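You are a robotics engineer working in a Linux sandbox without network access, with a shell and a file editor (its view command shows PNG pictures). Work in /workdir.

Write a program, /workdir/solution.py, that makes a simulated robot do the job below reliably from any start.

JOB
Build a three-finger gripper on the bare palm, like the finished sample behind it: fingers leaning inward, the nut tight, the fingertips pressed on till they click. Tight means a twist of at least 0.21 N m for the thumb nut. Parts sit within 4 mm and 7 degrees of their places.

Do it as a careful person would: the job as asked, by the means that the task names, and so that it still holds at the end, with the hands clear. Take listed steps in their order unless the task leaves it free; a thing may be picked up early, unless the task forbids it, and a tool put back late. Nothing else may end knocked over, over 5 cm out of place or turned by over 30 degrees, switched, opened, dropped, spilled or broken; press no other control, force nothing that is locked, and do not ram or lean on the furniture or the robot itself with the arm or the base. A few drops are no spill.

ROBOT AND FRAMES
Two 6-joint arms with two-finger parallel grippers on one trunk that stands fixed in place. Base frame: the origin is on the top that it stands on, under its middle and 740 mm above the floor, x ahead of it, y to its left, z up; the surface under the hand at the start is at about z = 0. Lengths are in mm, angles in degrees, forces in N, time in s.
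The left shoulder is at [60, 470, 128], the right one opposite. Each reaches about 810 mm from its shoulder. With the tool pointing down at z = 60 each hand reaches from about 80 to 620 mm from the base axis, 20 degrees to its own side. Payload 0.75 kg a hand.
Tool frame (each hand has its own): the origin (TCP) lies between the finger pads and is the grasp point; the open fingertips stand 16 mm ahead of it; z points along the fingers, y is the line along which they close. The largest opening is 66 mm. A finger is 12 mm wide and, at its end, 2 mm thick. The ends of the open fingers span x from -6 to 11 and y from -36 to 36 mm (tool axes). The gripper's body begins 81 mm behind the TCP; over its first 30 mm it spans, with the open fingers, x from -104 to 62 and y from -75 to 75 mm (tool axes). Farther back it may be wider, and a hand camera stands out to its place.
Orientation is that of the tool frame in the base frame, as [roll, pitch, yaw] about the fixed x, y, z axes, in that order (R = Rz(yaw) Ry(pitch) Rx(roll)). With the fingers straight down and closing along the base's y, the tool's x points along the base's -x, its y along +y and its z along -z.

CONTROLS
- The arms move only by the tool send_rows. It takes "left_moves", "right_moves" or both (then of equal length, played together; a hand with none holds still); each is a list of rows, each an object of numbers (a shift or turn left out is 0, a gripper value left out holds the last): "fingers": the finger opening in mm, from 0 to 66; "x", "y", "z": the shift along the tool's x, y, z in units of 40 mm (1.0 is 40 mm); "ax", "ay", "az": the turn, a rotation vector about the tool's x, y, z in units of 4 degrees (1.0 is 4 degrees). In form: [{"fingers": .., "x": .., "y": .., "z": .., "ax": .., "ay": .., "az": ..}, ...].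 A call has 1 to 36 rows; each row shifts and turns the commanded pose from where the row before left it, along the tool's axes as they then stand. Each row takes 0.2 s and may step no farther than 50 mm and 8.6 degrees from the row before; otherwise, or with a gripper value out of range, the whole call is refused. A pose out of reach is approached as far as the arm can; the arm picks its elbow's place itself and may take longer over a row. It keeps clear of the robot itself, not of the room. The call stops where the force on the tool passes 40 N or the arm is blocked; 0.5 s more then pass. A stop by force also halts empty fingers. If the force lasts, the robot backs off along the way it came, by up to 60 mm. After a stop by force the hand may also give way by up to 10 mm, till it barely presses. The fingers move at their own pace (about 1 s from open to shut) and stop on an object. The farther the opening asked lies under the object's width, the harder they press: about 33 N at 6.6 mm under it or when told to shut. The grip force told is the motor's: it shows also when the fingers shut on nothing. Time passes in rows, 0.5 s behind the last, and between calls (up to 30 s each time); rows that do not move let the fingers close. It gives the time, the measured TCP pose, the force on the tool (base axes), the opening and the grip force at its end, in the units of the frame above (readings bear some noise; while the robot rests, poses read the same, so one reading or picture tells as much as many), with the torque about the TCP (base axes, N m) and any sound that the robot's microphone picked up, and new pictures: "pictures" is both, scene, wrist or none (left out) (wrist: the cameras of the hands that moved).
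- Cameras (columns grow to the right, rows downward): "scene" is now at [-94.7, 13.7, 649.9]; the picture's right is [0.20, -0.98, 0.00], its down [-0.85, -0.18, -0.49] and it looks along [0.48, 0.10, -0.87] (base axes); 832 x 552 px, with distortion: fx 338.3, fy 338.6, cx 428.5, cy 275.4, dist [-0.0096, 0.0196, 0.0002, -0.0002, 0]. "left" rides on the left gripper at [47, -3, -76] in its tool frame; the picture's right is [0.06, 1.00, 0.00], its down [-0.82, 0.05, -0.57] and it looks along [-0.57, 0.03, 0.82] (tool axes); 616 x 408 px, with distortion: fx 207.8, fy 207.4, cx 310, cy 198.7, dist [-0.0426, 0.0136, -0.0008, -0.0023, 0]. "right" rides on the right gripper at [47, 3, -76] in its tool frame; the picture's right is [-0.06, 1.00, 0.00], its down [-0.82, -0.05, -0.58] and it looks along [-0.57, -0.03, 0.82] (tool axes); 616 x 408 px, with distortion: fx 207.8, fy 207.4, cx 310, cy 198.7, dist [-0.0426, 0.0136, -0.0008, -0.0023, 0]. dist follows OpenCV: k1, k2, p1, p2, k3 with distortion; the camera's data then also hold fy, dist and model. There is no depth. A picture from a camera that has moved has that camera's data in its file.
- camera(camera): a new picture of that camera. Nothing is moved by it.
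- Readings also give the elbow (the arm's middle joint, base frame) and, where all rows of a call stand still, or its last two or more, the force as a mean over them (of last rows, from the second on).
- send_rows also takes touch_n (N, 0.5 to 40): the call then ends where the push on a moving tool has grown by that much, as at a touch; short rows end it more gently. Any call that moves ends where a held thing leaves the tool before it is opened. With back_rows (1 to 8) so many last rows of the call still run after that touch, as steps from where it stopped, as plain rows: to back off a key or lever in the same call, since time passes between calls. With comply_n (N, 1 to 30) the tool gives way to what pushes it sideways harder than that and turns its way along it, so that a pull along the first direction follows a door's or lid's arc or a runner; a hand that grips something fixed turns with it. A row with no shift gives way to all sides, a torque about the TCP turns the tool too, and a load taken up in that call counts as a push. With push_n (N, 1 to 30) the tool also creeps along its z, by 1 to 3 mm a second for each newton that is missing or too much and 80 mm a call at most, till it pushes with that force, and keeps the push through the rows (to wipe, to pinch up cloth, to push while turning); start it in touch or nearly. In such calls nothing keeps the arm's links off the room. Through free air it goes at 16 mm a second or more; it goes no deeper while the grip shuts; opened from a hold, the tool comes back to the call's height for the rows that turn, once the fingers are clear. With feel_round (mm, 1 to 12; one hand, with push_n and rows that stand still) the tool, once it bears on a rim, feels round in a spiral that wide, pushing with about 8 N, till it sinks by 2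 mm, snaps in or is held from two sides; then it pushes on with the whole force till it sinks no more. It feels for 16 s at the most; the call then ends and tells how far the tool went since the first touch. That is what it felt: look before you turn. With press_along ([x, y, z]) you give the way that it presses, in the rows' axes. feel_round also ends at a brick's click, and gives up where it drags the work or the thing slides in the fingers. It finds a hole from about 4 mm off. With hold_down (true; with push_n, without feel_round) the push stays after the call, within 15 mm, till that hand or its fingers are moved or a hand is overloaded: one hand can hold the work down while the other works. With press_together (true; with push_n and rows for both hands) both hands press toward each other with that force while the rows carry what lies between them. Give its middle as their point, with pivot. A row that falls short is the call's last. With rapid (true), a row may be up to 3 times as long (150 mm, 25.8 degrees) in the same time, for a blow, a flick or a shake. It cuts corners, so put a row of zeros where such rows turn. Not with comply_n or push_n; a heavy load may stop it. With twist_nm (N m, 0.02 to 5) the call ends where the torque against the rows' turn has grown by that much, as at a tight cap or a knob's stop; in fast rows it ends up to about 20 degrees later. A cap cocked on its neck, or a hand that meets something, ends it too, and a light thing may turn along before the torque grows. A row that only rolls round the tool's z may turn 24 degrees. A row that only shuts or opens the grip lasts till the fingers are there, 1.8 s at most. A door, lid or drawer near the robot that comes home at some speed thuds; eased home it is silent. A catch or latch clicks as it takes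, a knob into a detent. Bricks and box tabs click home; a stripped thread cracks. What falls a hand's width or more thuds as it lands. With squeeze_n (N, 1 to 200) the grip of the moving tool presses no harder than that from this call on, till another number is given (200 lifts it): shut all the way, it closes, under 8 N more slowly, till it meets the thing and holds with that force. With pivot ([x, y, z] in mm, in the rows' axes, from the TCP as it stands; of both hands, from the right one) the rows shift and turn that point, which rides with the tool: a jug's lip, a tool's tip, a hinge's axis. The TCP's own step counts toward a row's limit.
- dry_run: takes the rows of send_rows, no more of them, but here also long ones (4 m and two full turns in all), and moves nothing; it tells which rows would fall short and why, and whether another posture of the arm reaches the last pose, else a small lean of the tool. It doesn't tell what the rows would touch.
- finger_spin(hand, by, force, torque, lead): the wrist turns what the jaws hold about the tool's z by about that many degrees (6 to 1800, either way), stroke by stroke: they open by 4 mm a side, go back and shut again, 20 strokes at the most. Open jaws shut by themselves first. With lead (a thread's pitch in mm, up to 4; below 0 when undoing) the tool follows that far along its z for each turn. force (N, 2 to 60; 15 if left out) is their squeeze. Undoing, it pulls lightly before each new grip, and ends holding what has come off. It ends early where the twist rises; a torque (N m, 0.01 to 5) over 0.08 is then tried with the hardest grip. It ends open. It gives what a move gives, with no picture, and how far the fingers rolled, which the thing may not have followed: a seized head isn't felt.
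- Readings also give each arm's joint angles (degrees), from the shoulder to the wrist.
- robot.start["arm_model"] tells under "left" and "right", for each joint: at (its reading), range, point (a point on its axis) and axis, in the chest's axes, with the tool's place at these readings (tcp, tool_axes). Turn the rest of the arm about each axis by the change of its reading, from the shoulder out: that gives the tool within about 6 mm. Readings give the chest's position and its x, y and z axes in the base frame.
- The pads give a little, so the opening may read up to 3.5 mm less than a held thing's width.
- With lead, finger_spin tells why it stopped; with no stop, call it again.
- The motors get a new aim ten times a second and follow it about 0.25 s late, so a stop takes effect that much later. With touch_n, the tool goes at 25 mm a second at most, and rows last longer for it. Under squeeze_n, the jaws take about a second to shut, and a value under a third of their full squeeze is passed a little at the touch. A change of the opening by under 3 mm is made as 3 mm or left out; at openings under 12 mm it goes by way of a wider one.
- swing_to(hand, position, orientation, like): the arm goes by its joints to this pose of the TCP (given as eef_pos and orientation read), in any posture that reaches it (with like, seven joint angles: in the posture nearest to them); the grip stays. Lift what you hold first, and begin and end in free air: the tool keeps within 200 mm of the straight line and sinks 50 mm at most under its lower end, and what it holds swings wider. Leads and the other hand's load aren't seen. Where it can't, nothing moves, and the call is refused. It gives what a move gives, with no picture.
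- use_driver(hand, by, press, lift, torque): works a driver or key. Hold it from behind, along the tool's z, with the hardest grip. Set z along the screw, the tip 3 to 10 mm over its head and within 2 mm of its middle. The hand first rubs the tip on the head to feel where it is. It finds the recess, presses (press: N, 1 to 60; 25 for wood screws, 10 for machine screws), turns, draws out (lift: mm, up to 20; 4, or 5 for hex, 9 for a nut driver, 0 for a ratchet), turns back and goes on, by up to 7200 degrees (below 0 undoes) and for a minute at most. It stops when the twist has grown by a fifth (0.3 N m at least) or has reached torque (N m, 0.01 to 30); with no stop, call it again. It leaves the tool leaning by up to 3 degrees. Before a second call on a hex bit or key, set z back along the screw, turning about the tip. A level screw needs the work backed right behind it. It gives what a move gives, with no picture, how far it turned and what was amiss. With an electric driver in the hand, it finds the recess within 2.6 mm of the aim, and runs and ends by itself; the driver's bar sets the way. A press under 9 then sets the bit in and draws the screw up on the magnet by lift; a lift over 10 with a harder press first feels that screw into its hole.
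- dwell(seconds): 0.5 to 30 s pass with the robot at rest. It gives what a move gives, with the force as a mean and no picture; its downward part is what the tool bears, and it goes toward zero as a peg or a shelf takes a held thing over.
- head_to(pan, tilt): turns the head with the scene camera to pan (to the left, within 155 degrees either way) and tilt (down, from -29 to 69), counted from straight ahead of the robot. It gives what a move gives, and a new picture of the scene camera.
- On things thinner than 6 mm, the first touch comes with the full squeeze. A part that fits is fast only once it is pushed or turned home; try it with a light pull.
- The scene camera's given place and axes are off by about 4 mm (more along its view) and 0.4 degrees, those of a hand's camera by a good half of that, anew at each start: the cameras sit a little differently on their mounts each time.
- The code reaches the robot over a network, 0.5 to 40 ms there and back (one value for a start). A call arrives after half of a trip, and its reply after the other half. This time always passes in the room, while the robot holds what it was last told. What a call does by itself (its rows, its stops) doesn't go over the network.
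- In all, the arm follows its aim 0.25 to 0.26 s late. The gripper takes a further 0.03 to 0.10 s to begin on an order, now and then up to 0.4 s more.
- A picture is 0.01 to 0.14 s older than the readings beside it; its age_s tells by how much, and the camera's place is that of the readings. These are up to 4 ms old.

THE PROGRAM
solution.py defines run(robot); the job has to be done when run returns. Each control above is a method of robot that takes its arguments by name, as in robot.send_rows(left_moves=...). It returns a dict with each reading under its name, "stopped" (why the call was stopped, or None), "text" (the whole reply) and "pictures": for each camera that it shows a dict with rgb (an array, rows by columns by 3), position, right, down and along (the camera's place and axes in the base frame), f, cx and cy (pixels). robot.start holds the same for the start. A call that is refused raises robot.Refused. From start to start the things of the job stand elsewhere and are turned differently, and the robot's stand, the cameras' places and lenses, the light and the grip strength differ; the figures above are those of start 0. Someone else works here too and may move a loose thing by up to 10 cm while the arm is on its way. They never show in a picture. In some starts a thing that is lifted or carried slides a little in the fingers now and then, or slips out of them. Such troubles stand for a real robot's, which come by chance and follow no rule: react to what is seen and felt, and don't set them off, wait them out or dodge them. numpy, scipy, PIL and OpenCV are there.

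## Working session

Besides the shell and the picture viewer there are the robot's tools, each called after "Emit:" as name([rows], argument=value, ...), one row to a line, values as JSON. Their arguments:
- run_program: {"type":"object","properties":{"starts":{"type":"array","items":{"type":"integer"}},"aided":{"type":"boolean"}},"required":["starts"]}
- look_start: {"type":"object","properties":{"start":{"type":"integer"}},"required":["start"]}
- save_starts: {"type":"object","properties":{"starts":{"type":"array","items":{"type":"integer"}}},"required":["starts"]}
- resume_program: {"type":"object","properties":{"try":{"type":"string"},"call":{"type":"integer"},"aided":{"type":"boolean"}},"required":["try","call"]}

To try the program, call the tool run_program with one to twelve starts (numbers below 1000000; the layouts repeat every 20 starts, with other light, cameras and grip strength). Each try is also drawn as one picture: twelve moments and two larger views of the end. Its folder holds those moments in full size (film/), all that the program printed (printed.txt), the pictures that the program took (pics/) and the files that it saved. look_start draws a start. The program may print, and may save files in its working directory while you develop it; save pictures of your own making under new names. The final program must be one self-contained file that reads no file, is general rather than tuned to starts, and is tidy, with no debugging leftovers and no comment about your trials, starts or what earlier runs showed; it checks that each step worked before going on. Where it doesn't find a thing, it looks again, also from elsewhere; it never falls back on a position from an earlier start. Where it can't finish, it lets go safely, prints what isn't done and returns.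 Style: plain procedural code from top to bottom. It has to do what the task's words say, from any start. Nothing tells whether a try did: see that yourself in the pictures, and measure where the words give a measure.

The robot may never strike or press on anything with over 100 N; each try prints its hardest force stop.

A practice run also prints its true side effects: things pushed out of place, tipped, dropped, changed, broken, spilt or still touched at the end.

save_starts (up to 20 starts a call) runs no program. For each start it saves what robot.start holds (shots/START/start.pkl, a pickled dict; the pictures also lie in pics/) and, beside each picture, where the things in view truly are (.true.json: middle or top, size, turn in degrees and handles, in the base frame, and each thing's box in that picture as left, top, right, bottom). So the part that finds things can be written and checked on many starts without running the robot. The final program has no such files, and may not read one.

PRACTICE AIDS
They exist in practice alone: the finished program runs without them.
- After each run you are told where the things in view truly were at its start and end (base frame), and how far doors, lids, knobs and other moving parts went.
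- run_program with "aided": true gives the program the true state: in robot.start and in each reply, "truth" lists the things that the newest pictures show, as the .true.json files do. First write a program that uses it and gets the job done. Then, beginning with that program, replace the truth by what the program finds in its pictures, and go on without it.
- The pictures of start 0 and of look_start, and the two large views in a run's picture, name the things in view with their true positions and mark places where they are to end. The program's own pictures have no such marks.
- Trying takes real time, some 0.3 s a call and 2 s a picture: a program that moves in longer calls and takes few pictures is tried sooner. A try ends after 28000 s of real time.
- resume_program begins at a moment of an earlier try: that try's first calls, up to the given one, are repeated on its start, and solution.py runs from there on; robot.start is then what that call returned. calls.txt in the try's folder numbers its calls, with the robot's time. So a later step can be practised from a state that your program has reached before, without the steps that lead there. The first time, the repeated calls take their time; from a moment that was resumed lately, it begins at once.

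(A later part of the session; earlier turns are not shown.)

```bash
cd /workdir; cat src/d_vision.py; cat dev/t_tipgrip.py
```

```text
# ---------------------------------------------------------------- pictures

MAT_COLOUR = np.array([72, 100, 77], np.float32)


def ramp(values, zero, one):
    return np.clip((values - zero) / (one - zero), 0, 1)


def make_view(picture, pose, hand=()):
    """A picture, its camera's pose, the bodies of the hand in front of it, and maps of its colours and edges."""
    rgb = picture["rgb"].astype(np.float32)
    smooth = cv2.GaussianBlur(rgb, (0, 0), 0.8)
    few = smooth[::4, ::4].reshape(-1, 3)
    few = few[(few[:, 1] > 1.17 * few[:, 0]) & (few[:, 1] > 1.08 * few[:, 2]) & (few[:, 1] > 35)]
    mat = np.median(few, axis=0) if len(few) > 200 else MAT_COLOUR
    r, g, b = cv2.split(smooth * (MAT_COLOUR / mat))
    blue, warm = ramp((b - g) / (g + 15), 0.12, 0.3), ramp((r - b) / (r + 15), 0.25, 0.45)
    red = ramp((r - g) / (r + 5), 0.26, 0.4)
    green = ramp((2 * g - r - b) / (2 * g + 10), 0.09, 0.18) * (1 - blue) * (1 - warm)
    grey = 1 - np.minimum(1, green + blue + warm)
    colours = dict(green=green, blue=blue, orange=warm * red, brass=warm * (1 - red), grey=grey,
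                   black=grey * ramp(g, 90, 70), white=grey * ramp(g, 75, 100), laden=grey * ramp(g, 130, 100) + warm * red,
                   wood=ramp((r - b) / (r + 15), 0.15, 0.25) * (1 - red))
    gx, gy = cv2.Sobel(smooth, -1, 1, 0, scale=1 / 8), cv2.Sobel(smooth, -1, 0, 1, scale=1 / 8)
    xx, yy, xy = (gx * gx).sum(2), (gy * gy).sum(2), (gx * gy).sum(2)
    grain = float(np.sqrt(np.median((xx + yy)[::4, ::4])))
    floor = xx + yy + (2 + 1.5 * grain) ** 2
    ways = cv2.GaussianBlur(np.dstack([(xx - yy) / floor, 2 * xy / floor]), (0, 0), 0.8)
    return Record(rgb=rgb, pose=pose, back=inv(pose), hand=list(hand), colours=colours, ways=ways, grain=grain, earlier=[],
                  size=np.array(rgb.shape[1::-1]), focal=np.array([picture["f"], picture["fy"]]),
                  centre=np.array([picture["cx"], picture["cy"]]), dist=np.array(picture["dist"], float))


def project(view, points):
    local = place(view.back, points)
    x, y = (local[..., :2] / np.maximum(local[..., 2:], 5)).T
    k1, k2, p1, p2, _ = view.dist
    r = np.minimum(x * x + y * y, 3)
    gain = 1 + r * (k1 + r * k2) + np.clip(2 * (p1 * y + p2 * x), -0.02, 0.02)
    bent = [x * gain + p2 * r, y * gain + p1 * r]
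    return np.array(bent).T * view.focal + view.centre


def at_height(view, pixel, z):
    """The point at height z that shows in that pixel."""
    lens = np.array([[view.focal[0], 0, view.centre[0]], [0, view.focal[1], view.centre[1]], [0, 0, 1]])
    ray = view.pose[:3, :3] @ np.append(cv2.undistortPoints(np.array([[pixel]], float), lens, view.dist), 1)
    return view.pose[:3, 3] + ray * (z - view.pose[2, 3]) / min(ray[2], -0.01)


def silhouette(view, bodies, grow=0):
    """A mask of where these bodies, each a shape and its pose, would show."""
    mask = np.zeros(view.size[::-1], np.uint8)
    for shape, pose in bodies:
        for solid in shape.solids:
            corners = place(pose, solid)
            depth = place(view.back, corners)[:, 2] - 8
            if depth.max() > 0:
                if depth.min() < 0:
                    front, behind = corners[depth > 0], corners[depth <= 0]
                    share = depth[depth > 0, None] / (depth[depth > 0, None] - depth[depth <= 0])
                    cuts = front[:, None] + share[..., None] * (behind - front[:, None])
                    corners = np.vstack([front, *cuts])
                hull = cv2.convexHull(np.round(project(view, corners) * 16).astype(np.int32))
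                cv2.fillConvexPoly(mask, hull, 255, cv2.LINE_AA, 4)
    mask = (mask > 215).astype(np.uint8)
    return cv2.dilate(mask, np.ones((2 * grow + 1,) * 2, np.uint8)) if grow else mask


def hidden(points, eye, shape, pose, swell):
    """Which points the shape, swollen by that much, hides from the eye."""
    points, eye = place(inv(pose), points), place(inv(pose), eye)
    covered = np.zeros(len(points), bool)
    rays, to_middle = points - eye, shape.middle - eye
    near = norm(np.cross(rays, to_middle), axis=1) < (shape.radius + swell) * norm(rays, axis=1)
    for faces in shape.planes if near.any() else ():
        a, b = points[near] @ faces[:, :3].T + faces[:, 3] - swell, faces[:, :3] @ eye + faces[:, 3] - swell
        t = a / np.where(a == b, 1e-9, a - b)
        enters, leaves = np.where((a > 0) & (b <= 0), t, 0).max(1), np.where((a <= 0) & (b > 0), t, 1).min(1)
        covered[near] |= (enters < leaves) & ~((a > 0) & (b > 0)).any(1)
    return covered


def visible_edges(view, bodies, others):
    """The edge samples of these bodies that the camera can see."""
    eye, edges = view.pose[:3, 3], []
    for shape, pose in bodies:
        own_eye = place(inv(pose), eye)
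        local = [shape.edges] + [mark[(own_eye - mark[:, :3]) @ normal > 0.24 * norm(own_eye - mark[:, :3], axis=1)]
                                 for normal, mark in shape.marks]
        for radius, z0, z1, x in shape.rounds:
            towards = own_eye[:2] - [x, 0]
            spread = np.degrees(np.arccos(min(1, radius / norm(towards))))
            for side in (-spread, spread):
                local.append(place_edges(shift(x) @ turn("z", heading(towards) + side),
                                         line((radius, 0, z0), (radius, 0, z1), 1.5)))
        for radius, z, rounding in shape.domes:
            rim, spokes = ring(radius, z, 40), ring(1, 0, 40)[:, :3]
            outward, upward = ((own_eye - rim[:, :3]) * spokes).sum(1), own_eye[2] - z
            slope = np.arctan2(abs(outward), abs(upward))[:, None]
            rim[:, :3] += rounding * (spokes * (np.cos(slope) - 1) + UP * (np.sin(slope) - 1))
            local.append(rim[outward * upward < 0])
        edges.append(place_edges(pose, np.vstack(local)))
    edges = np.vstack(edges)
    pixels = project(view, edges[:, :3])
    edges = edges[((pixels > 4) & (pixels < view.size - 5)).all(1) & (place(view.back, edges[:, :3])[:, 2] > 15)]
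    for group, swell in ((bodies, -0.25), (others, 0.4), (view.hand, 0.7)):
        for shape, pose in group:
            edges = edges[~hidden(edges[:, :3], eye, shape, pose, swell)]
    return edges


def edge_pixels(view, edges):
    """Pixel, normal and weight of each edge sample."""
    pixels = project(view, edges[:, :3])
    along = (project(view, edges[:, :3] + 0.01 * edges[:, 3:]) - pixels) * 100
    length = norm(along, axis=1) + 1e-9
    return pixels, along[:, ::-1] * [-1, 1] / length[:, None], np.minimum(length / 3, 1)


def nearest_steps(view, pixels, normals, reach):
    """How far along each normal the likeliest step in colour lies, and how clear it is (0 to 1)."""
    offsets = np.arange(-reach - 1, reach + 1.01, 0.25)
    profile = 0
    for aside in (-1, 0, 1):
        spots = (pixels + aside * normals[:, ::-1] * [1, -1])[:, None] + offsets[:, None] * normals[:, None]
        profile = profile + cv2.remap(view.rgb, spots.astype(np.float32), None, cv2.INTER_CUBIC, None, cv2.BORDER_REPLICATE)
    steps, offsets = norm(profile[:, 6:] - profile[:, :-6], axis=2) / 3, offsets[3:-3]
    peaks = np.pad((steps[:, 1:-1] > steps[:, :-2]) & (steps[:, 1:-1] >= steps[:, 2:]), ((0, 0), (1, 1)))
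    merit = peaks * np.minimum(steps, 40) * np.exp(-(offsets / reach) ** 2)
    best = np.clip(merit.argmax(1), 1, len(offsets) - 2)
    before, top, after = (steps[np.arange(len(best)), best + i] for i in (-1, 0, 1))
    fine = np.clip(0.5 * (before - after) / (before - 2 * top + after - 1e-9), -1, 1)
    return offsets[best] + 0.25 * fine, ramp(top, 3 + 1.5 * view.grain, 8 + 3 * view.grain) * (merit.max(1) > 0)


def pixel_rates(view, points, frame):
    """How the points' pixels move with each of the six small steps in the frame."""
    pixels = project(view, points)
    slides = np.stack([(project(view, points + 0.01 * axis) - pixels) * 100 for axis in frame[:3, :3].T], -1)
    return np.dstack([slides, np.radians(np.cross(place(inv(frame), points)[:, None], slides))])


def moved(bodies, change):
    return [(shape, change @ pose) for shape, pose in bodies]


def fit_edges(view, bodies, others, frame, doubt, start=np.zeros(6), reaches=(3, 2, 1.5, 1.5)):
    """Moves the bodies as one till their edges lie on the picture's.

    The doubt says how far they may be off, as six steps in the frame. Returns the change of pose, and the share
    and the amount of visible edge that agrees.
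    """
    step, share, amount = np.array(start, float), 0.0, 0.0
    prior = np.diag(1 / np.square(doubt))
    for reach in reaches:
        change = frame @ from_step(step) @ inv(frame)
        edges = visible_edges(view, moved(bodies, change), others)
        if len(edges) < 8:
            return Record(change=change, share=0.0, amount=0.0)
        pixels, normals, weights = edge_pixels(view, edges)
        offsets, clear = nearest_steps(view, pixels, normals, reach)
        rates = np.einsum("ni,nij->nj", normals, pixel_rates(view, edges[:, :3], frame @ shift(*step[:3])))
        more = np.zeros(6)
        for width in (reach / 2, reach / 4, max(0.35, reach / 6)):
            trust = 2 * weights * clear / (1 + ((offsets - rates @ more) / width) ** 2)
            more = np.linalg.solve(rates.T @ (rates * trust[:, None]) + prior, rates.T @ (trust * offsets) - prior @ step)
        step += more
        amount = weights @ (clear * (abs(offsets - rates @ more) < 0.7))
        share = amount / weights.sum()
    return Record(change=frame @ from_step(step) @ inv(frame), share=share, amount=amount)


def evidence(view, colour, others):
    """For each pixel: whether it has the colour (1 to -1, 0 where something else explains it), and its edge's way."""
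    has = 2 * view.colours[colour] - 1
    alike = [(shape, pose) for shape, pose in others if shape.colour == colour or colour in ("grey", "black", "white")]
    has[silhouette(view, alike, 1) > 0] *= 0.0
    has[(silhouette(view, others) > 0) & (has < 0)] *= 0.5
    layers = np.dstack([has, view.ways])
    layers[silhouette(view, view.hand, 1) > 0] = 0
    return cv2.copyMakeBorder(layers, 64, 64, 64, 64, cv2.BORDER_CONSTANT)


def best_shift(view, layers, bodies, others, reach):
    """Slides the bodies' look over the picture. Returns the best shift and its scores for colour and edges."""
    mask = silhouette(view, bodies)
    x, y, width, height = cv2.boundingRect(cv2.dilate(mask, None))
    edges = visible_edges(view, bodies, others)
    if width < 4 or height < 4 or len(edges) < 8:
        return Record(shift=np.zeros(2), score=-1.0, area=0.0, length=0.0, colour=0.0, edge=0.0)
    pixels, normals, weights = edge_pixels(view, edges)
    look = np.zeros((height, width, 3), np.float32)
    look[..., 0] = mask[y:y + height, x:x + width]
    area, length = look[..., 0].sum(), weights.sum()
    columns, rows = np.clip(np.round(pixels).astype(int) - [x, y], 0, [width - 1, height - 1]).T
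    way = np.c_[normals[:, 0] ** 2 - normals[:, 1] ** 2, 2 * normals[:, 0] * normals[:, 1]]
    np.add.at(look[..., 1:], (rows, columns), way * weights[:, None] * area / length)
    patch = layers[y + 64 - reach:y + 64 + height + reach, x + 64 - reach:x + 64 + width + reach]
    _, _, _, (dx, dy) = cv2.minMaxLoc(cv2.matchTemplate(patch, look, cv2.TM_CCORR))
    sums = (patch[dy:dy + height, dx:dx + width] * look).sum((0, 1))
    return Record(shift=np.array([dx, dy]) - reach, area=area, length=length, colour=sums[0],
                  edge=sums[1:].sum() * length / area)


def span(view, pose, length):
    """How many pixels a length takes up at the place of that pose."""
    return length * view.focal[0] / max(40, place(view.back, pose[:3, 3])[2])


def best_fit(view, guesses, others, doubt, reach, axes=np.eye(4), keep=3):
    """Of several guesses, each a list of bodies, the one that best explains the picture once it is fitted.

    The doubt counts along the given axes, about the first body's middle; reach is in pixels.
    An upright guess is favoured, the more so the smaller it shows, and so is one that the earlier views bear out.
    """
    shape = guesses[0][0][0]
    layers = evidence(view, shape.colour, others)
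    matches = [best_shift(view, layers, bodies, others, reach) for bodies in guesses]
    area, length = max(m.area for m in matches) + 1, max(m.length for m in matches) + 1

    def merit(match, pose):
        upright = (pose[2, 2] > 0.9) * (0.25 if area < 800 else 0.12)
        return match.colour / area + (match.edge - 0.2 * match.length) / length + upright

    fits = []
    for match, bodies in sorted(zip(matches, guesses), key=lambda pair: -merit(pair[0], pair[1][0][1]))[:keep]:
        frame = axes.copy()
        frame[:3, 3] = place(bodies[0][1], shape.middle)
        seen = visible_edges(view, bodies, others)
        rates = pixel_rates(view, seen[:, :3].mean(0, keepdims=True) if len(seen) else frame[None, :3, 3], frame)[0]
        gain = rates.T * np.square(doubt)[:, None]
        fit = fit_edges(view, bodies, others, frame, doubt, gain @ np.linalg.solve(rates @ gain + np.eye(2), match.shift),
                        (5, 3, 2, 1.5, 1.5) if area > 5000 else (3, 2, 1.5, 1.5))
        fit.pose = fit.change @ bodies[0][1]
        match = best_shift(view, layers, moved(bodies, fit.change), others, 0)
        fit.merit = merit(match, fit.pose) + (fit.amount - 0.4 * match.length) / length
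        fit.support = sum(best_fit(earlier, [moved(bodies, fit.change)], others, (2, 2, 2, 1.5, 1.5, 1.5),
                                   2 + int(min(10, span(earlier, fit.pose, 4)))).share for earlier in view.earlier)
        fit.merit += fit.support
        fits.append(fit)
    fit = max(fits, key=lambda fit: fit.merit)
    inside = silhouette(view, [(shape, fit.pose)]) > 0
    around = (silhouette(view, [(shape, fit.pose)], 4) > 0) & (silhouette(view, [(shape, fit.pose)], 1) == 0)
    has = layers[64:-64, 64:-64, 0]
    fit.cover = np.maximum(has[inside], 0).sum() / (abs(has[inside]).sum() + 0.1 * inside.sum() + 1)
    fit.spill = np.maximum(has[around], 0).sum() / (around.sum() + 1)
    return fit
from lib import *
import re,core
num=lambda s:[float(x) for x in re.findall(r"-?\d+\.?\d*",s)]
R=[];ims=[]
for f in sorted(glob.glob('/workdir/runs/02[45]_start*/out.txt')):
    run=f.split('/')[-2].replace('_start','_'); L=list(open(f)); cur=None
    for l in L:
        t=l.split()
        if t[1]=='plan': cur=dict(g=[],pitch=int(t[5]),h=[],snap=None) if t[2]=='tip' and ' seat ' in l and 'tilt 0>' in l else None
        if cur is None: continue
        if t[1]=='grip': cur['g'].append((int(t[0]),num(l.split('vs plan')[1])))
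        if 'heard: snap' in l and '>>' in l: cur['snap']=1
        if t[1]=='lower':
            v=num(l.split('lower')[1]); cur['h'].append((v[3],v[9]))
        if t[1]=='let_go':
            if cur['snap'] and len(cur['g'])==3:
                grasp=[g for g in GRASPS['tip'] if g.pitch==cur['pitch']]
                grip=None; txt=''
                for n,old in cur['g']:
                    cell,arm,v=wrist_at(run,n,old[6])
                    if grip is None:
                        best=None
                        for g in grasp:
                            if g.cost>0: continue
                            s=(tool_pose(arm)@inv(g.pose))[2,2]
                            if best is None or s>best[0]: best=(s,g)
                        g=best[1]; grip=inv(g.pose)
                    arm.held=make_thing('tip',None); arm.grip=grip
                    try: see_grip(arm,v)
                    except Trouble: txt+=' LOST'; continue
                    grip=arm.grip; v.hand=v.hand[:2]
                    fe=fit_edges(v,bodies_of([arm.held]),[],arm.held.pose,[1e-3]*6,reaches=(1.5,))
                    txt+=' %.2f %s'%(fe.share,to_step(grip@g.pose)[[0,2,4]].round(1))
                oldgrip=from_step(np.array(old[:6]))@inv(g.pose); T=tool_pose(arm)
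                d=(T@grip-T@oldgrip)[:3,3]
                touch=next((h for h,F in cur['h'] if F>5.5),np.nan)
                R.append((cur['h'][-1][0],cur['h'][-1][0]+d[2],touch,touch+d[2],cur['h'][-2][0],cur['h'][-2][0]+d[2]))
                print(run,n,'p',cur['pitch'],txt,'old',np.array(old)[[0,2,4]].round(1),'d',d.round(1),'snap %.1f->%.1f touch %.1f->%.1f'%R[-1][:4])
            cur=None
R=np.array(R); print(np.nanmedian(R,0),np.nanpercentile(R,84,axis=0)-np.nanpercentile(R,16,axis=0))
```

```bash
cd /workdir; cat src/g_seats.py src/h_grasps.py; cat dev/lib.py
```

```text
# ---------------------------------------------------------------- seats

def make_seats(cell, kind, places):
    """Those of the places that are free. Each is a host, a pose in it, and the height at which a part enters."""
    seats = [Record(kind=kind, host=host, offset=offset, entry=entry) for host, offset, entry in places]
    parts = [part for part in of_kind(cell, kind) if part.on]
    return [seat for seat in seats if all(norm((part.pose - seat_pose(seat))[:3, 3]) > 15 for part in parts)]


def seat_pose(seat):
    return seat.host.pose @ seat.offset


def seat_of(thing):
    """The seat that a mounted part has."""
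    return Record(kind=thing.kind, host=thing.on, offset=inv(thing.on.pose) @ thing.pose, entry=12)


def open_seats(cell, kind):
    """The free seats of the gripper for that kind of part."""
    places = {"knuckle": [(cell.palm, turn("z", yaw) @ shift(48.5, 0, PALM_TOP - 12), 12) for yaw in (0, 120, 240)],
              "plate": [(cell.palm, shift(z=PALM_TOP), STUD_TOP - PALM_TOP)],
              "nut": [(cell.palm, shift(z=PALM_TOP + 22), STUD_TOP - PALM_TOP - 22)],
              "finger": [(knuckle, shift(z=20), 18) for knuckle in mounted(cell, "knuckle")],
              "tip": [(finger, shift(PEG_X, 0, 89), 9) for finger in mounted(cell, "finger")]}
    return make_seats(cell, kind, places[kind])


def open_slots(cell):
    return make_seats(cell, "finger", [(holder, slot @ turn("z", way), 18)
                                       for holder in of_kind(cell, "holder") for slot in SLOTS for way in (0, 180)])


# ---------------------------------------------------------------- choosing grasps

# Where the jaws can take each part: a frame in the part whose y is the closing line, the part's width there,
# how far the jaws' ends may reach past that line (best first), and how much worse that place is than the best.
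GRIPS = {
    "knuckle": [(shift(z=28), 24.0, (8.5, 6), 0), (shift(z=28) @ turn("z", 90), 24.2, (8.5, 6), 0)],
    "finger": [(shift(-6, 0, 56), 18.0, (8.5, 5), 0),
               (shift(-5, 0, 50) @ turn("y", -10.3) @ turn("z", 90), 20.0, (8.5, 5), 1),
               (shift(z=23) @ turn("z", 90), 24.4, (5,), 6)],
    "plate": [(shift(z=15.5), 23.8, (6.5,), 0), (shift(z=2.7), 58.0, (6,), 6)],
    "nut": [(shift(z=10.5), 29.6, (7,), 0), (shift(z=8.5), 29.6, (3,), 3)],
    "tip": [(shift(z=14), 22.0, (8.5, 6), 0)],
}
STAND_OFF = 55


def grasps_of(kind):
    """The ways to hold a part: each with the tool's pose in the part's frame."""
    shape, grasps = SHAPES[kind], []
    for frame, width, depths, cost in GRIPS[kind]:
        for depth, pitch, flip in itertools.product(depths, range(-165 if shape.period else 0, 181, 15), (0, 180)):
            pose = frame @ turn("y", pitch) @ DOWN @ turn("z", flip) @ shift(-3.3, 0, depth - 16.5)
            if gap([(HAND, pose)] + jaws_at(pose, width + 8), shape.skin) > 1:
                grasps.append(Record(number=len(grasps), pose=pose, width=width, pitch=pitch, cost=cost + (depths[0] - depth) / 2))
    return grasps


GRASPS = {kind: grasps_of(kind) for kind in GRIPS}


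def strain(arm, grasp, pose, rise):
    """How awkward it is for the arm to hold a part at that pose and to lift it; infinite where it can't."""
    tool = pose @ grasp.pose
    if tool[2, 2] > -0.45 or abs(tool[2, 1]) > 0.3:
        return np.inf
    room = min(room_in_joints(arm, each) for each in (tool, shift(z=rise) @ tool, tool @ shift(z=-STAND_OFF)))
    if room < 6:
        return np.inf
    q, steps = joints(arm, tool), [to_step(inv(failed) @ tool) for failed in arm.failed]
    failures = sum(norm(step[:3]) < 20 and norm(step[3:]) < 25 for step in steps)
    cost = (angle_between(tool[:3, 2], -UP) / 28) ** 2 + (max(0, 32 - room) / 14) ** 2 + abs(q[3]) / 90 + abs(q[5]) / 150
    return cost + 4 * failures if failures < 2 else np.inf


def elbow_room(arm, grasp, pose, rise, cloud):
    tool = pose @ grasp.pose
    stops = (tool, tool @ shift(z=-25), tool @ shift(z=-STAND_OFF), shift(z=rise) @ tool)
    return min(clearance(arm, joints(arm, each), grasp.width + 14, cloud) for each in stops)


def best_hold(arm, grasp, poses, rise, cloud):
    """Of several poses of a part, the best for this grasp, and its cost."""
    best = Record(cost=np.inf, pose=None)
    for cost, pose in sorted(((strain(arm, grasp, pose, rise), pose) for pose in poses), key=lambda pair: pair[0]):
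        if cost >= best.cost:
            break
        room = elbow_room(arm, grasp, pose, rise, cloud)
        cost += max(0, 8 - room) / 4
        if room > 1.5 and cost < best.cost:
            best = Record(cost=cost, pose=pose)
    return best


def holds(cell, thing, poses, rise, among=None):
    """For each arm and grasp that can hold the thing in one of these poses: the best such pose and its cost."""
    found, cloud = {}, cloud_of(all_but(cell, [thing]))
    cloud = cloud[norm(cloud - poses[0][:3, 3], axis=1) < 330]
    for side, number in sorted(among or itertools.product(cell.arms, range(len(GRASPS[thing.kind])))):
        hold = best_hold(cell.arms[side], GRASPS[thing.kind][number], poses, rise, cloud)
        if hold.pose is not None:
            found[side, number] = hold
    return found


def best_carry(thing, starts, ends, seat=None, extra=0.0):
    """The cheapest arm and grasp that serve at both ends."""
    grasps = GRASPS[thing.kind]
    return cheapest(Record(thing=thing, side=side, grasp=grasps[number], seat=seat, start=start.pose, end=ends[side, number].pose,
                           cost=start.cost + 1.5 * ends[side, number].cost + grasps[number].cost + extra)
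                    for (side, number), start in starts.items() if (side, number) in ends)


def free_spots(cell, thing):
    """Places on the table between the arms with room round them, best first."""
    cloud = cloud_of(all_but(cell, [thing]))[:, :2]
    spots = []
    for x, y in itertools.product(range(120, 421, 20), range(-200, 201, 20)):
        room = norm(cloud - [x, y], axis=1).min() - thing.shape.radius
        far = max(norm(arm.shoulder[:2] - [x, y]) for arm in cell.arms.values())
        if room > 25:
            spots.append((far - 4 * min(room, 60), np.array([x, y])))
    chosen = []
    for _, spot in sorted(spots, key=lambda pair: pair[0]):
        if all(norm(spot - other) > 70 for other in chosen):
            chosen.append(spot)
    return chosen[:4]


def cheapest(carries):
    return min(carries, key=lambda carry: carry.cost, default=Record(cost=np.inf))


def starts_of(cell, thing):
    """The holds in which the thing can be taken, or the one in which it is held."""
    for side, arm in cell.arms.items():
        if arm.held is thing:
            return {(side, arm.grasp.number): Record(cost=0.0, pose=thing.pose)}
    return holds(cell, thing, alike(thing.kind, thing.pose), 35)


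def ends_at(cell, thing, seat):
    return holds(cell, thing, alike(seat.kind, seat_pose(seat)), seat.entry + 25)


def plan(cell, things, seats):
    """The best next carry: one of the things to one of the seats, else to a place where it can be taken better.

    Such a place is a free spot of the table or, for a finger that lies, a slot of the holder.
    """
    starts = [(thing, starts_of(cell, thing)) for thing in things]
    ends = [(seat, ends_at(cell, things[0], seat)) for seat in seats]
    best = cheapest(best_carry(thing, start, end, seat) for thing, start in starts for seat, end in ends)
    if best.cost > 9 and things[0].kind == "finger":
        slots = [(seat, ends_at(cell, things[0], seat)) for seat in open_slots(cell) if things[0].on is None]
        best = cheapest([best, *moves_between_seats(cell, starts, ends),
                         *(best_carry(thing, start, end, seat, 8) for thing, start in starts for seat, end in slots)])
        ends += [(seat, {key: Record(cost=hold.cost + 5, pose=hold.pose) for key, hold in end.items()}) for seat, end in slots]
    for thing, start in starts:
        if best.cost > 8.5 and start:
            best = detour(cell, thing, start, [end for _, end in ends], best)
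    if best.cost == np.inf:
        best = cheapest(carry for thing, start in starts for carry in tumbles(cell, thing, start, thing.pose[2, 2] + 0.4))
    return best


def moves_between_seats(cell, starts, ends):
    """A finger can move on from a seat that is easier to fill."""
    for finger in () if held_parts(cell) else mounted(cell, "finger"):
        here = starts_of(cell, finger)
        refill = cheapest(best_carry(thing, start, here) for thing, start in starts).cost
        yield from (best_carry(finger, here, end, seat, refill + 3) for seat, end in ends)


def detour(cell, thing, start, ends, best):
    """A carry to a place on the table from which the thing can go on, if that beats the best so far."""
    useful = set().union(*ends)
    for spot, rest in itertools.product(free_spots(cell, thing), thing.shape.rests[thing.kind == "finger":]):
        for yaw in range(0, 360, 45) if thing.shape.period or abs(rest[2, 2]) < 0.99 else [0]:
            poses = alike(thing.kind, shift(*spot) @ turn("z", yaw) @ rest)
            there = holds(cell, thing, poses, 35, start)
            if useful and best_carry(thing, start, there).cost + 3 < best.cost:
                between = holds(cell, thing, poses, 35, useful)
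                onward = cheapest(best_carry(thing, between, end) for end in ends).cost
                best = cheapest([best, best_carry(thing, start, there, None, onward + 3)])
            if best.cost < 8.5:
                return best
    return best


def tumbles(cell, thing, start, upright):
    """Carries that end just over the table, steady or not, with the thing's z pointing up by at least that much."""
    cloud, spots = cloud_of(all_but(cell, [thing])), free_spots(cell, thing)[:2]
    for (side, number), lean in itertools.product(start, range(-60, 61, 15)):
        grasp, tool = GRASPS[thing.kind][number], turn("y", lean) @ DOWN
        pose = tool @ inv(grasp.pose)
        foot = lowest([(thing.shape, pose)])
        lift = max(-foot, 6 - lowest([(HAND, tool), *jaws_at(tool, grasp.width)]))
        if pose[2, 2] >= upright and lift + foot < 40:
            poses = [shift(*spot, lift) @ turn("z", yaw) @ pose for spot in spots for yaw in range(0, 360, 45)]
            end = best_hold(cell.arms[side], grasp, poses, 35, cloud)
            yield best_carry(thing, start, {(side, number): end}, None, 40 * (1 - pose[2, 2]) + (lift + foot) / 3)
import json,glob,pickle,sys,time
from core import *
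import mont
np.set_printoptions(suppress=True,precision=2,linewidth=200)
def picture(f):
    c=json.load(open(f[:-4]+'.json')); c['rgb']=cv2.imread(f)[...,::-1].copy(); return c
def view_of(f,hand=()):
    c=picture(f); return make_view(c,camera_pose(c),hand)
KIND={'gripper palm':'palm','clamp plate':'plate','knuckle':'knuckle','gripper finger':'finger','thumb nut':'nut','rubber fingertip':'tip','finger holder':'holder'}
def true_pose(t):
    k=KIND[t['name']];P=shift(*t['centre'])@turn('z',t['yaw'])
    m={'palm':(0,0,48),'plate':(0,0,11),'knuckle':(-8,0,19),'finger':(-3.5,0,49),'nut':(0,0,7.5),'tip':(0,0,13.5),'holder':(0,0,12)}[k]
    P=P@shift(*-np.array(m,float))
    if k=='palm':P=P@turn('z',90)
    return k,P
def draw(view,groups,others=(),scale=4,pad=12,gamma=0.75,box=None):
    U=[project(view,visible_edges(view,b,others)[:,:3]) for b in groups]
    A=np.vstack(U+[project(view,place(b[0][1],b[0][0].corners)) for b in groups])
    x0,y0=np.clip(A.min(0)-pad,0,view.size-20).astype(int);x1,y1=np.clip(A.max(0)+pad,20,view.size).astype(int)
    if box is not None:x0,y0,x1,y1=box
    if scale>50: scale=scale/max(x1-x0,y1-y0)
    im=(255*(view.rgb[y0:y1,x0:x1,::-1]/255.)**gamma).astype(np.uint8)
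    im=cv2.resize(im,None,fx=scale,fy=scale,interpolation=cv2.INTER_CUBIC)
    for u,col in zip(U,itertools.cycle([(0,0,255),(0,255,255),(255,0,255),(255,255,0)])):
        for p in u: cv2.circle(im,tuple(np.round(((p-[x0,y0]+0.5)*scale-0.5)*8).astype(int)),6 if scale<2.5 else 8,col,-1,cv2.LINE_AA,3)
    return im
def load_state(f):
    st=pickle.load(open(f,'rb'))
    cell = Record(robot=None, scene_error=st["scene_error"], **st["extra"])
    cell.things = [make_thing(k, p) for k, p, _ in st["things"]]
    for t, (_, _, on) in zip(cell.things, st["things"]): t.on = None if on is None else cell.things[on]
    cell.arms = {s: Record(robot=None, **a) for s, a in st["arms"].items()}
    for a in cell.arms.values(): a.held = None if a.held is None else cell.things[a.held]
    cell.palm = of_kind(cell, "palm")[0]
    return cell
def rundir(s): return '/workdir/runs/'+s.replace('_','_start')+'/'
def state_at(run,n):
    fs=sorted([f for f in glob.glob(rundir(run)+'state*.pkl') if int(f.split('state')[-1][:-4])<=n],key=lambda f:int(f.split('state')[-1][:-4]))
    st=pickle.load(open(fs[-1],'rb')); cell=load_state(fs[-1])
    for t,f in zip(cell.things,st['fast']): t.fast=f
    for a in cell.arms.values(): a.failed=getattr(a,"failed",[])
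    cell.refuted={k:[x for x in v if np.ndim(x)==1] for k,v in cell.refuted.items()}
    for k,v in {}.items():
        if not hasattr(cell,k): setattr(cell,k,v)
    return cell
def wrist_at(run,n,opening,close=True):
    """the cell (last checkpoint) and the hand's view at tracer call n"""
    cell=state_at(run,n); s=[s for s in pickle.load(open(rundir(run)+'sends.pkl','rb')) if s['n']<=n][-1]
    arm=cell.arms[s['side']]; eye=(links(arm,s['q1'])[2]@arm.nominal_mount)[:3,3]
    fs=[f for f in glob.glob(rundir(run)+'pics/*_%s.json'%arm.side) if n<=int(f.split('/')[-1][:3])<n*1.25+20]
    f=min(fs,key=lambda f:norm(json.load(open(f))['position']-eye)); c=picture(f[:-5]+'.png')
    arm.read=camera_pose(c)@inv(arm.nominal_mount); arm.q=joints(arm,arm.read); arm.opening=opening
    v=make_view(c,tool_pose(arm)@arm.mount,jaws_at(tool_pose(arm),opening))
    if close: v.colours['white']=v.colours['grey']
    return cell,arm,v
def sheet(ims,H=300,W=1400):
    ims=[cv2.resize(i,(int(i.shape[1]*H/i.shape[0]),H),interpolation=cv2.INTER_AREA) for i in ims]; rows=[[]]
    for i in ims:
        if sum(j.shape[1] for j in rows[-1])+i.shape[1]>W: rows.append([])
        rows[-1].append(i)
    W=max(sum(j.shape[1] for j in r) for r in rows)
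    cv2.imwrite('/tmp/m.png',np.vstack([np.pad(np.hstack(r),((0,0),(0,W-sum(j.shape[1] for j in r)),(0,0))) for r in rows]))
def label(im,s): cv2.putText(im,s,(4,16),0,0.5,(255,255,255),1); return im
def scene_at(run,n):
    cell=state_at(run,n); d=rundir(run)
    ns=[int(l.split()[0]) for l in open(d+'out.txt') if ' survey ' in l]
    fs=[f for f in sorted(glob.glob(d+'pics/*_scene.json')) if '000_' not in f and abs(json.load(open(f))['right'][0])<0.05]
    c=picture(fs[max(i for i,m in enumerate(ns) if m<=n)][:-5]+'.png')
    return cell,make_view(c,cell.scene_error@camera_pose(c))
def desc(kind,P): return '%s at %s z-axis %s'%(kind,place(P,SHAPES[kind].middle).round(),P[:3,2].round(2))
```

```bash
cd /workdir; cat src/g_look.py src/f_paths.py
```

```text
# ---------------------------------------------------------------- looking

def scene_view(cell, pan=0, tilt=64):
    picture = cell.robot.head_to(pan=pan, tilt=tilt)["pictures"]["scene"]
    hands = [body for arm in cell.arms.values() for body in [(HAND, tool_pose(arm))] + jaws_at(tool_pose(arm), arm.opening)]
    return make_view(picture, cell.scene_error @ camera_pose(picture), hands)


def wrist_view(arm, close=True):
    """A view from the hand's camera. Close by, in the hand's shadow, white looks like any grey."""
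    picture = play(arm, [{}], pictures="wrist")["pictures"][arm.side]
    view = make_view(picture, tool_pose(arm) @ arm.mount, jaws_at(tool_pose(arm), arm.opening))
    if close:
        view.colours["white"] = view.colours["grey"]
    return view


def of_kind(cell, kind):
    return [thing for thing in cell.things if thing.kind == kind]


def with_load(cell, thing):
    """The thing and all that it carries."""
    return [thing] + [part for other in cell.things if other.on is thing for part in with_load(cell, other)]


def mounted(cell, kind):
    return [thing for thing in with_load(cell, cell.palm) if thing.kind == kind]


def loose(cell, kind):
    return without(of_kind(cell, kind), mounted(cell, kind))


def missing(cell, kind):
    return WANTED[kind] - len(of_kind(cell, kind))


def forget(cell, thing):
    cell.things = without(cell.things, with_load(cell, thing))


def shift_all(cell, thing, change):
    for part in with_load(cell, thing):
        part.pose = change @ part.pose


def track(cell, view, thing, doubt, reach, yaws=(0,)):
    """Fits a thing and its load near where they were last seen. The reach is in mm."""
    group = with_load(cell, thing)
    pivot = shift(*middle_of(thing))
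    guesses = [moved(bodies_of(group), pivot @ turn("z", yaw) @ inv(pivot)) for yaw in yaws]
    pixels = int(min(64, 2 + span(view, pivot, reach)))
    fit = best_fit(view, guesses, all_but(cell, group), doubt, pixels)
    fit.change = fit.pose @ inv(thing.pose)
    return fit


def tops_for(cell, kind):
    """Where a part of that kind may lie besides the table: only one whose turn has come can have fallen."""
    due = cell.palm and kind in ORDER and not any(open_seats(cell, earlier) for earlier in ORDER[:ORDER.index(kind)])
    return [thing for thing in cell.things if thing.kind in TOPS and due]


def add_stand(cell, view, pose):
    """Adds the stand with the finished sample on it, fitted anew now that the sample is known to hide its back."""
    guesses = [[(SHAPES["stand"], pose @ turn("z", yaw))] for yaw in range(-15, 16, 5)]
    fit = best_fit(view, guesses, [(SHAPES["sample"], pose)], (8, 8, 0.5, 0.3, 0.3, 2), 10, keep=len(guesses))
    stand = make_thing("stand", fit.pose)
    cell.things += [stand, make_thing("sample", fit.pose, stand)]


def find_missing(cell, view, kinds):
    """Adds what shows of the missing things of these kinds. The gripper's open seats are left to a look from near by."""
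    for kind in kinds:
        for holder in of_kind(cell, "holder") if kind == "finger" and missing(cell, kind) else ():
            standing = fingers_in(view, holder, without(cell.things, with_load(cell, holder)[1:]))
            new = [finger for finger in standing if times_refuted(cell.refuted[kind], finger.pose, finger.shape) < 2
                   and all(norm((finger.pose - other.pose)[:3, 3]) > 15 for other in of_kind(cell, kind))]
            cell.things += new[:missing(cell, kind)]
        count, tops = missing(cell, kind), tops_for(cell, kind)
        seated = [make_thing(kind, seat_pose(seat)) for seat in open_seats(cell, kind)] if tops else []
        for fit in search(view, kind, cell.things + seated, count, tops, cell.refuted[kind]) if count else ():
            if kind == "stand":
                add_stand(cell, view, fit.pose)
            else:
                cell.things.append(make_thing(kind, fit.pose, views=[view]))


def survey(cell):
    """Finds from the scene camera what has moved or is not yet known.

    After every second false find of a kind, the search for it is left to the hands' cameras.
    """
    kinds = [kind for kind, spots in cell.refuted.items() if len(spots) % 2 or not spots]
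    for arm in cell.arms.values():
        park(cell, arm)
    for pan, tilt in ((0, 64), (35, 60), (-35, 60)):
        view = scene_view(cell, pan, tilt)
        if pan == 0:
            review(cell, view)
        find_missing(cell, view, kinds)
        if not any(missing(cell, kind) for kind in kinds):
            break
    if not of_kind(cell, "palm"):
        raise Trouble("the palm is not in sight")
    cell.palm = of_kind(cell, "palm")[0]


def review(cell, view):
    """Follows the palm, and forgets the loose things that no longer show where they were."""
    for palm in of_kind(cell, "palm"):
        fit = track(cell, view, palm, (80, 80, 0.2, 0.1, 0.1, 12), 120, range(-50, 51, 10))
        if fit.share > 0.4 and (norm((fit.pose - palm.pose)[:2, 3]) > 6 or abs(to_step(fit.change)[5]) > 6):
            shift_all(cell, palm, fit.change)
    for thing in without(cell.things, held_parts(cell)):
        if thing.on is None and thing.kind in WANTED and thing.kind not in ("palm", "stand"):
            fit = track(cell, view, thing, (5, 5, 0.5, 0.3, 0.3, 3), 12)
            if fit.cover < 0.75 * FILL[thing.kind] or fit.share < 0.35 or not on_table(thing):
                forget(cell, thing)


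def look_around(cell):
    """Looks with the hands' cameras for parts that are hidden from the scene camera."""
    for arm in cell.arms.values():
        for x, share in ((300, 0.2), (420, 0.45), (140, 0.4), (300, 0.8)):
            if not arm.held and any(missing(cell, kind) for kind in ORDER):
                spot = np.array([x, share * arm.shoulder[1], 270])
                travel(cell, arm, shift(*spot) @ turn("z", heading(spot - arm.shoulder)) @ turn("y", -15) @ DOWN)
                find_missing(cell, wrist_view(arm, close=False), WANTED)
        park(cell, arm)


# ---------------------------------------------------------------- calibration

def calibrate_mount(arm, view):
    """How the camera sits on the hand, from where the jaws show; and the share of their edges that agrees."""
    nominal = view.pose @ inv(arm.mount) @ arm.nominal_mount
    jaws = [(Record(**{**vars(jaw), "planes": []}), pose) for jaw, pose in view.hand]
    bare = Record(**{**vars(view), "hand": [], "pose": nominal, "back": inv(nominal)})
    fits = [fit_edges(bare, jaws, [], nominal, (2, 2, 2, 0.25, 0.25, 0.25), np.r_[start, 0, 0, 0], (7, 5, 3, 2, 1.5, 1.5))
            for start in itertools.product((0, -3, 3), (0, -3, 3), (-2, 2))]
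    fit = max(fits, key=lambda fit: fit.share)
    return to_step(inv(nominal) @ inv(fit.change) @ nominal), fit.share


def viewpoint(cell, arm, spot, outward, sideways, roll, unseen=()):
    """A pose from which the hand's camera sees the spot and its surroundings, leaning and rolled about as asked, or None."""
    cloud = cloud_of([*all_but(cell, []), *unseen])
    for lean in range(outward, 61, 8):
        for distance in (105, 140, 180, 220):
            pose = (shift(*spot) @ turn("z", heading(spot - arm.shoulder)) @ turn("y", -lean) @ turn("x", sideways)
                    @ turn("z", roll) @ DOWN @ shift(-25, 0, -distance))
            if room_in_joints(arm, pose) > 12 and clearance(arm, joints(arm, pose), 66, cloud) > 35:
                return pose
    return None


def solve_biases(cell, sights, seen_from_scene):
    """Sets the joints' offsets and the palm's pose that agree best with all its sights. Returns the worst misfit."""
    def misfits(values):
        palm = seen_from_scene @ shift(*values[12:14]) @ turn("z", values[14])
        biases = dict(zip(cell.arms, (values[:6], values[6:12])))
        each = [to_step(inv(palm) @ links(arm, q + biases[arm.side])[2] @ arm.mount @ seen) for arm, q, seen in sights]
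        return np.r_[(np.array(each) / [0.7, 0.7, 0.7, 0.25, 0.25, 0.25]).ravel(), values[:12] / 2.5, values[12:] / [7, 7, 3]]

    solution = least_squares(misfits, np.zeros(15))
    for arm, bias in zip(cell.arms.values(), (solution.x[:6], solution.x[6:12])):
        arm.bias = bias
    cell.palm.pose = seen_from_scene @ shift(*solution.x[12:14]) @ turn("z", solution.x[14])
    return abs(solution.fun[:-15]).max()


def calibrate(cell):
    """The joints' readings are some degrees off. Each hand looks at the palm from several sides to learn by how much."""
    seen_from_scene, sights = levelled(cell.palm.pose), []
    for arm in cell.arms.values():
        mounts = []
        set_jaws(arm, 66)
        for outward, sideways, roll in ((10, 0, 0), (-10, 0, -90), (40, 20, 0), (40, -20, 30), (0, 0, 110)):
            goal = viewpoint(cell, arm, place(cell.palm.pose, PALM_TOP * UP), outward, sideways, roll)
            if goal is None:
                continue
            travel(cell, arm, goal)
            view = wrist_view(arm)
            mounts.append(calibrate_mount(arm, view))
            best = max(share for _, share in mounts)
            arm.mount = arm.nominal_mount @ from_step(np.median([step for step, share in mounts if share > best - 0.08], axis=0))
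            fit = track(cell, view, cell.palm, (20, 20, 20, 4, 4, 6), 50, range(-8, 9, 4))
            if fit.share < 0.55:
                raise Trouble("the palm is not where it was seen")
            sights.append((arm, arm.q, view.back @ fit.pose))
            if solve_biases(cell, sights, seen_from_scene) > 7:
                raise Trouble("the sights of the palm disagree")
        park(cell, arm)
    error = shift(*(cell.palm.pose - seen_from_scene)[:3, 3])
    cell.scene_error = error @ cell.scene_error
    for thing in cell.things:
        if thing.kind not in ("palm", "mast", "base"):
            thing.pose = error @ thing.pose
    cell.calibrated = True


# ---------------------------------------------------------------- keeping clear

def jaws_at(tool, opening):
    return [(jaw, tool @ shift(y=side * opening / 2)) for side, jaw in JAWS.items()]


def cloud_of(bodies):
    return np.vstack([place(pose, shape.skin) for shape, pose in bodies])


def gap(bodies, cloud):
    """The least distance from these bodies to the points, as far as it is under 40 mm."""
    least = 40.0
    for shape, pose in bodies:
        near = place(inv(pose), cloud[norm(cloud - place(pose, shape.middle), axis=1) < shape.radius + least])
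        for faces in shape.planes if len(near) else ():
            least = min(least, (near @ faces[:, :3].T + faces[:, 3]).max(1).min())
    return least


def lowest(bodies):
    return min(place(pose, shape.corners)[:, 2].min() for shape, pose in bodies)


def room_at_base(arm, q):
    """The robot keeps the jaws, taken as wide open and by its own readings, out of a drum round the arm's base."""
    points = cloud_of(jaws_at(links(arm, q - arm.bias)[2], 66))
    return np.maximum(norm(points[:, :2] - arm.shoulder[:2], axis=1) - 118, points[:, 2] - 95).min()


def clearance(arm, q, opening, cloud, load=()):
    """How near the arm comes to the table, its base or the points. The load is bodies in the tool's frame."""
    elbow, wrist, tool = links(arm, q)
    bodies = [(HAND, tool)] + jaws_at(tool, opening) + moved(load, tool)
    forearm = wrist - elbow
    high = cloud[cloud[:, 2] > min(elbow[2], wrist[2]) - 90]
    along = np.clip((high - elbow) @ forearm / (forearm @ forearm), 0, 1)
    beside = norm(high - elbow - along[:, None] * forearm, axis=1).min(initial=100) - 42
    return min(gap(bodies, cloud), lowest(bodies), beside, room_at_base(arm, q))


def held_parts(cell):
    return [arm.held for arm in cell.arms.values() if arm.held]


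def all_but(cell, things):
    """The bodies on the table besides these."""
    return bodies_of(without(cell.things, things + held_parts(cell)))


def raised(arm, q, height):
    """Joint angles that hold the tool that much higher: straight above if the arm reaches there."""
    tool = shift(z=height) @ links(arm, q)[2]
    if room_in_joints(arm, tool) > 5:
        return joints(arm, tool)
    return q + [0, -height / 8, 0, 0, np.clip(height / 8, 0, max(0, arm.high[4] - 6 - q[4])) * (abs(q[3]) < 30), 0]


def travel(cell, arm, goal, unseen=()):
    """Takes the tool to the goal by the lowest way that is clear of the known things and of the unseen bodies."""
    other = cell.arms["left" if arm.side == "right" else "right"]
    cloud = cloud_of(all_but(cell, []) + [*unseen, (HAND, tool_pose(other))] + jaws_at(tool_pose(other), other.opening))
    load = [(arm.held.shape, arm.grip)] if arm.held else []
    start, end, first = arm.q + arm.bias, joints(arm, goal), tool_pose(arm)[:3, 3]
    room_at_start, room_at_end = (clearance(arm, q, arm.opening, cloud, load) - 3 for q in (start, end))

    def margin(way):
        """By how much the way falls short of the room that it should have; infinitely where it nearly touches."""
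        least = 0.0
        for a, b in zip([start] + way, way):
            for t in np.linspace(0, 1, int(norm((b - a) * [8, 9, 6, 4, 4, 2]) / 18) + 2):
                q = a + t * (b - a)
                room, spot = clearance(arm, q, arm.opening, cloud, load), links(arm, q)[2][:3, 3]
                if room < min(room_at_start + norm(spot - first) / 15, room_at_end + norm(spot - goal[:3, 3]) / 15, 4):
                    return -np.inf
                least = min(least, room - min(room_at_start + 1.5 * norm(q - start), room_at_end + 1.5 * norm(q - end), 25))
        return least

    drawn_in = [np.r_[q[0], -5, 95, 0, 85, q[5]] for q in (start, end)]
    ways = [[end]] + [[raised(arm, start, up), raised(arm, end, down), end]
                      for up, down in ((30, 30), (70, 30), (30, 70), (70, 70), (130, 70), (70, 130), (130, 130), (200, 200))]
    ways += [[raised(arm, start, up), *drawn_in, raised(arm, end, up), end] for up in (40, 120)]
    margins = []
    for way in ways:
        margins.append(margin(way))
        if margins[-1] > -2:
            break
    if max(margins) == -np.inf:
        raise Trouble(f"the {arm.side} arm has no clear way")
    move_joints(arm, ways[int(np.argmax(margins))])


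def park(cell, arm):
    """Takes the arm out of the scene camera's view of the table and out of the other arm's way."""
    goal = shift(300, arm.shoulder[1], 280) @ DOWN
    if norm(miss_of(arm, goal, np.zeros(3))) > 40:
        travel(cell, arm, goal)


def clear_for(cell, arm):
    for other in without(cell.arms.values(), [arm]):
        park(cell, other)
```

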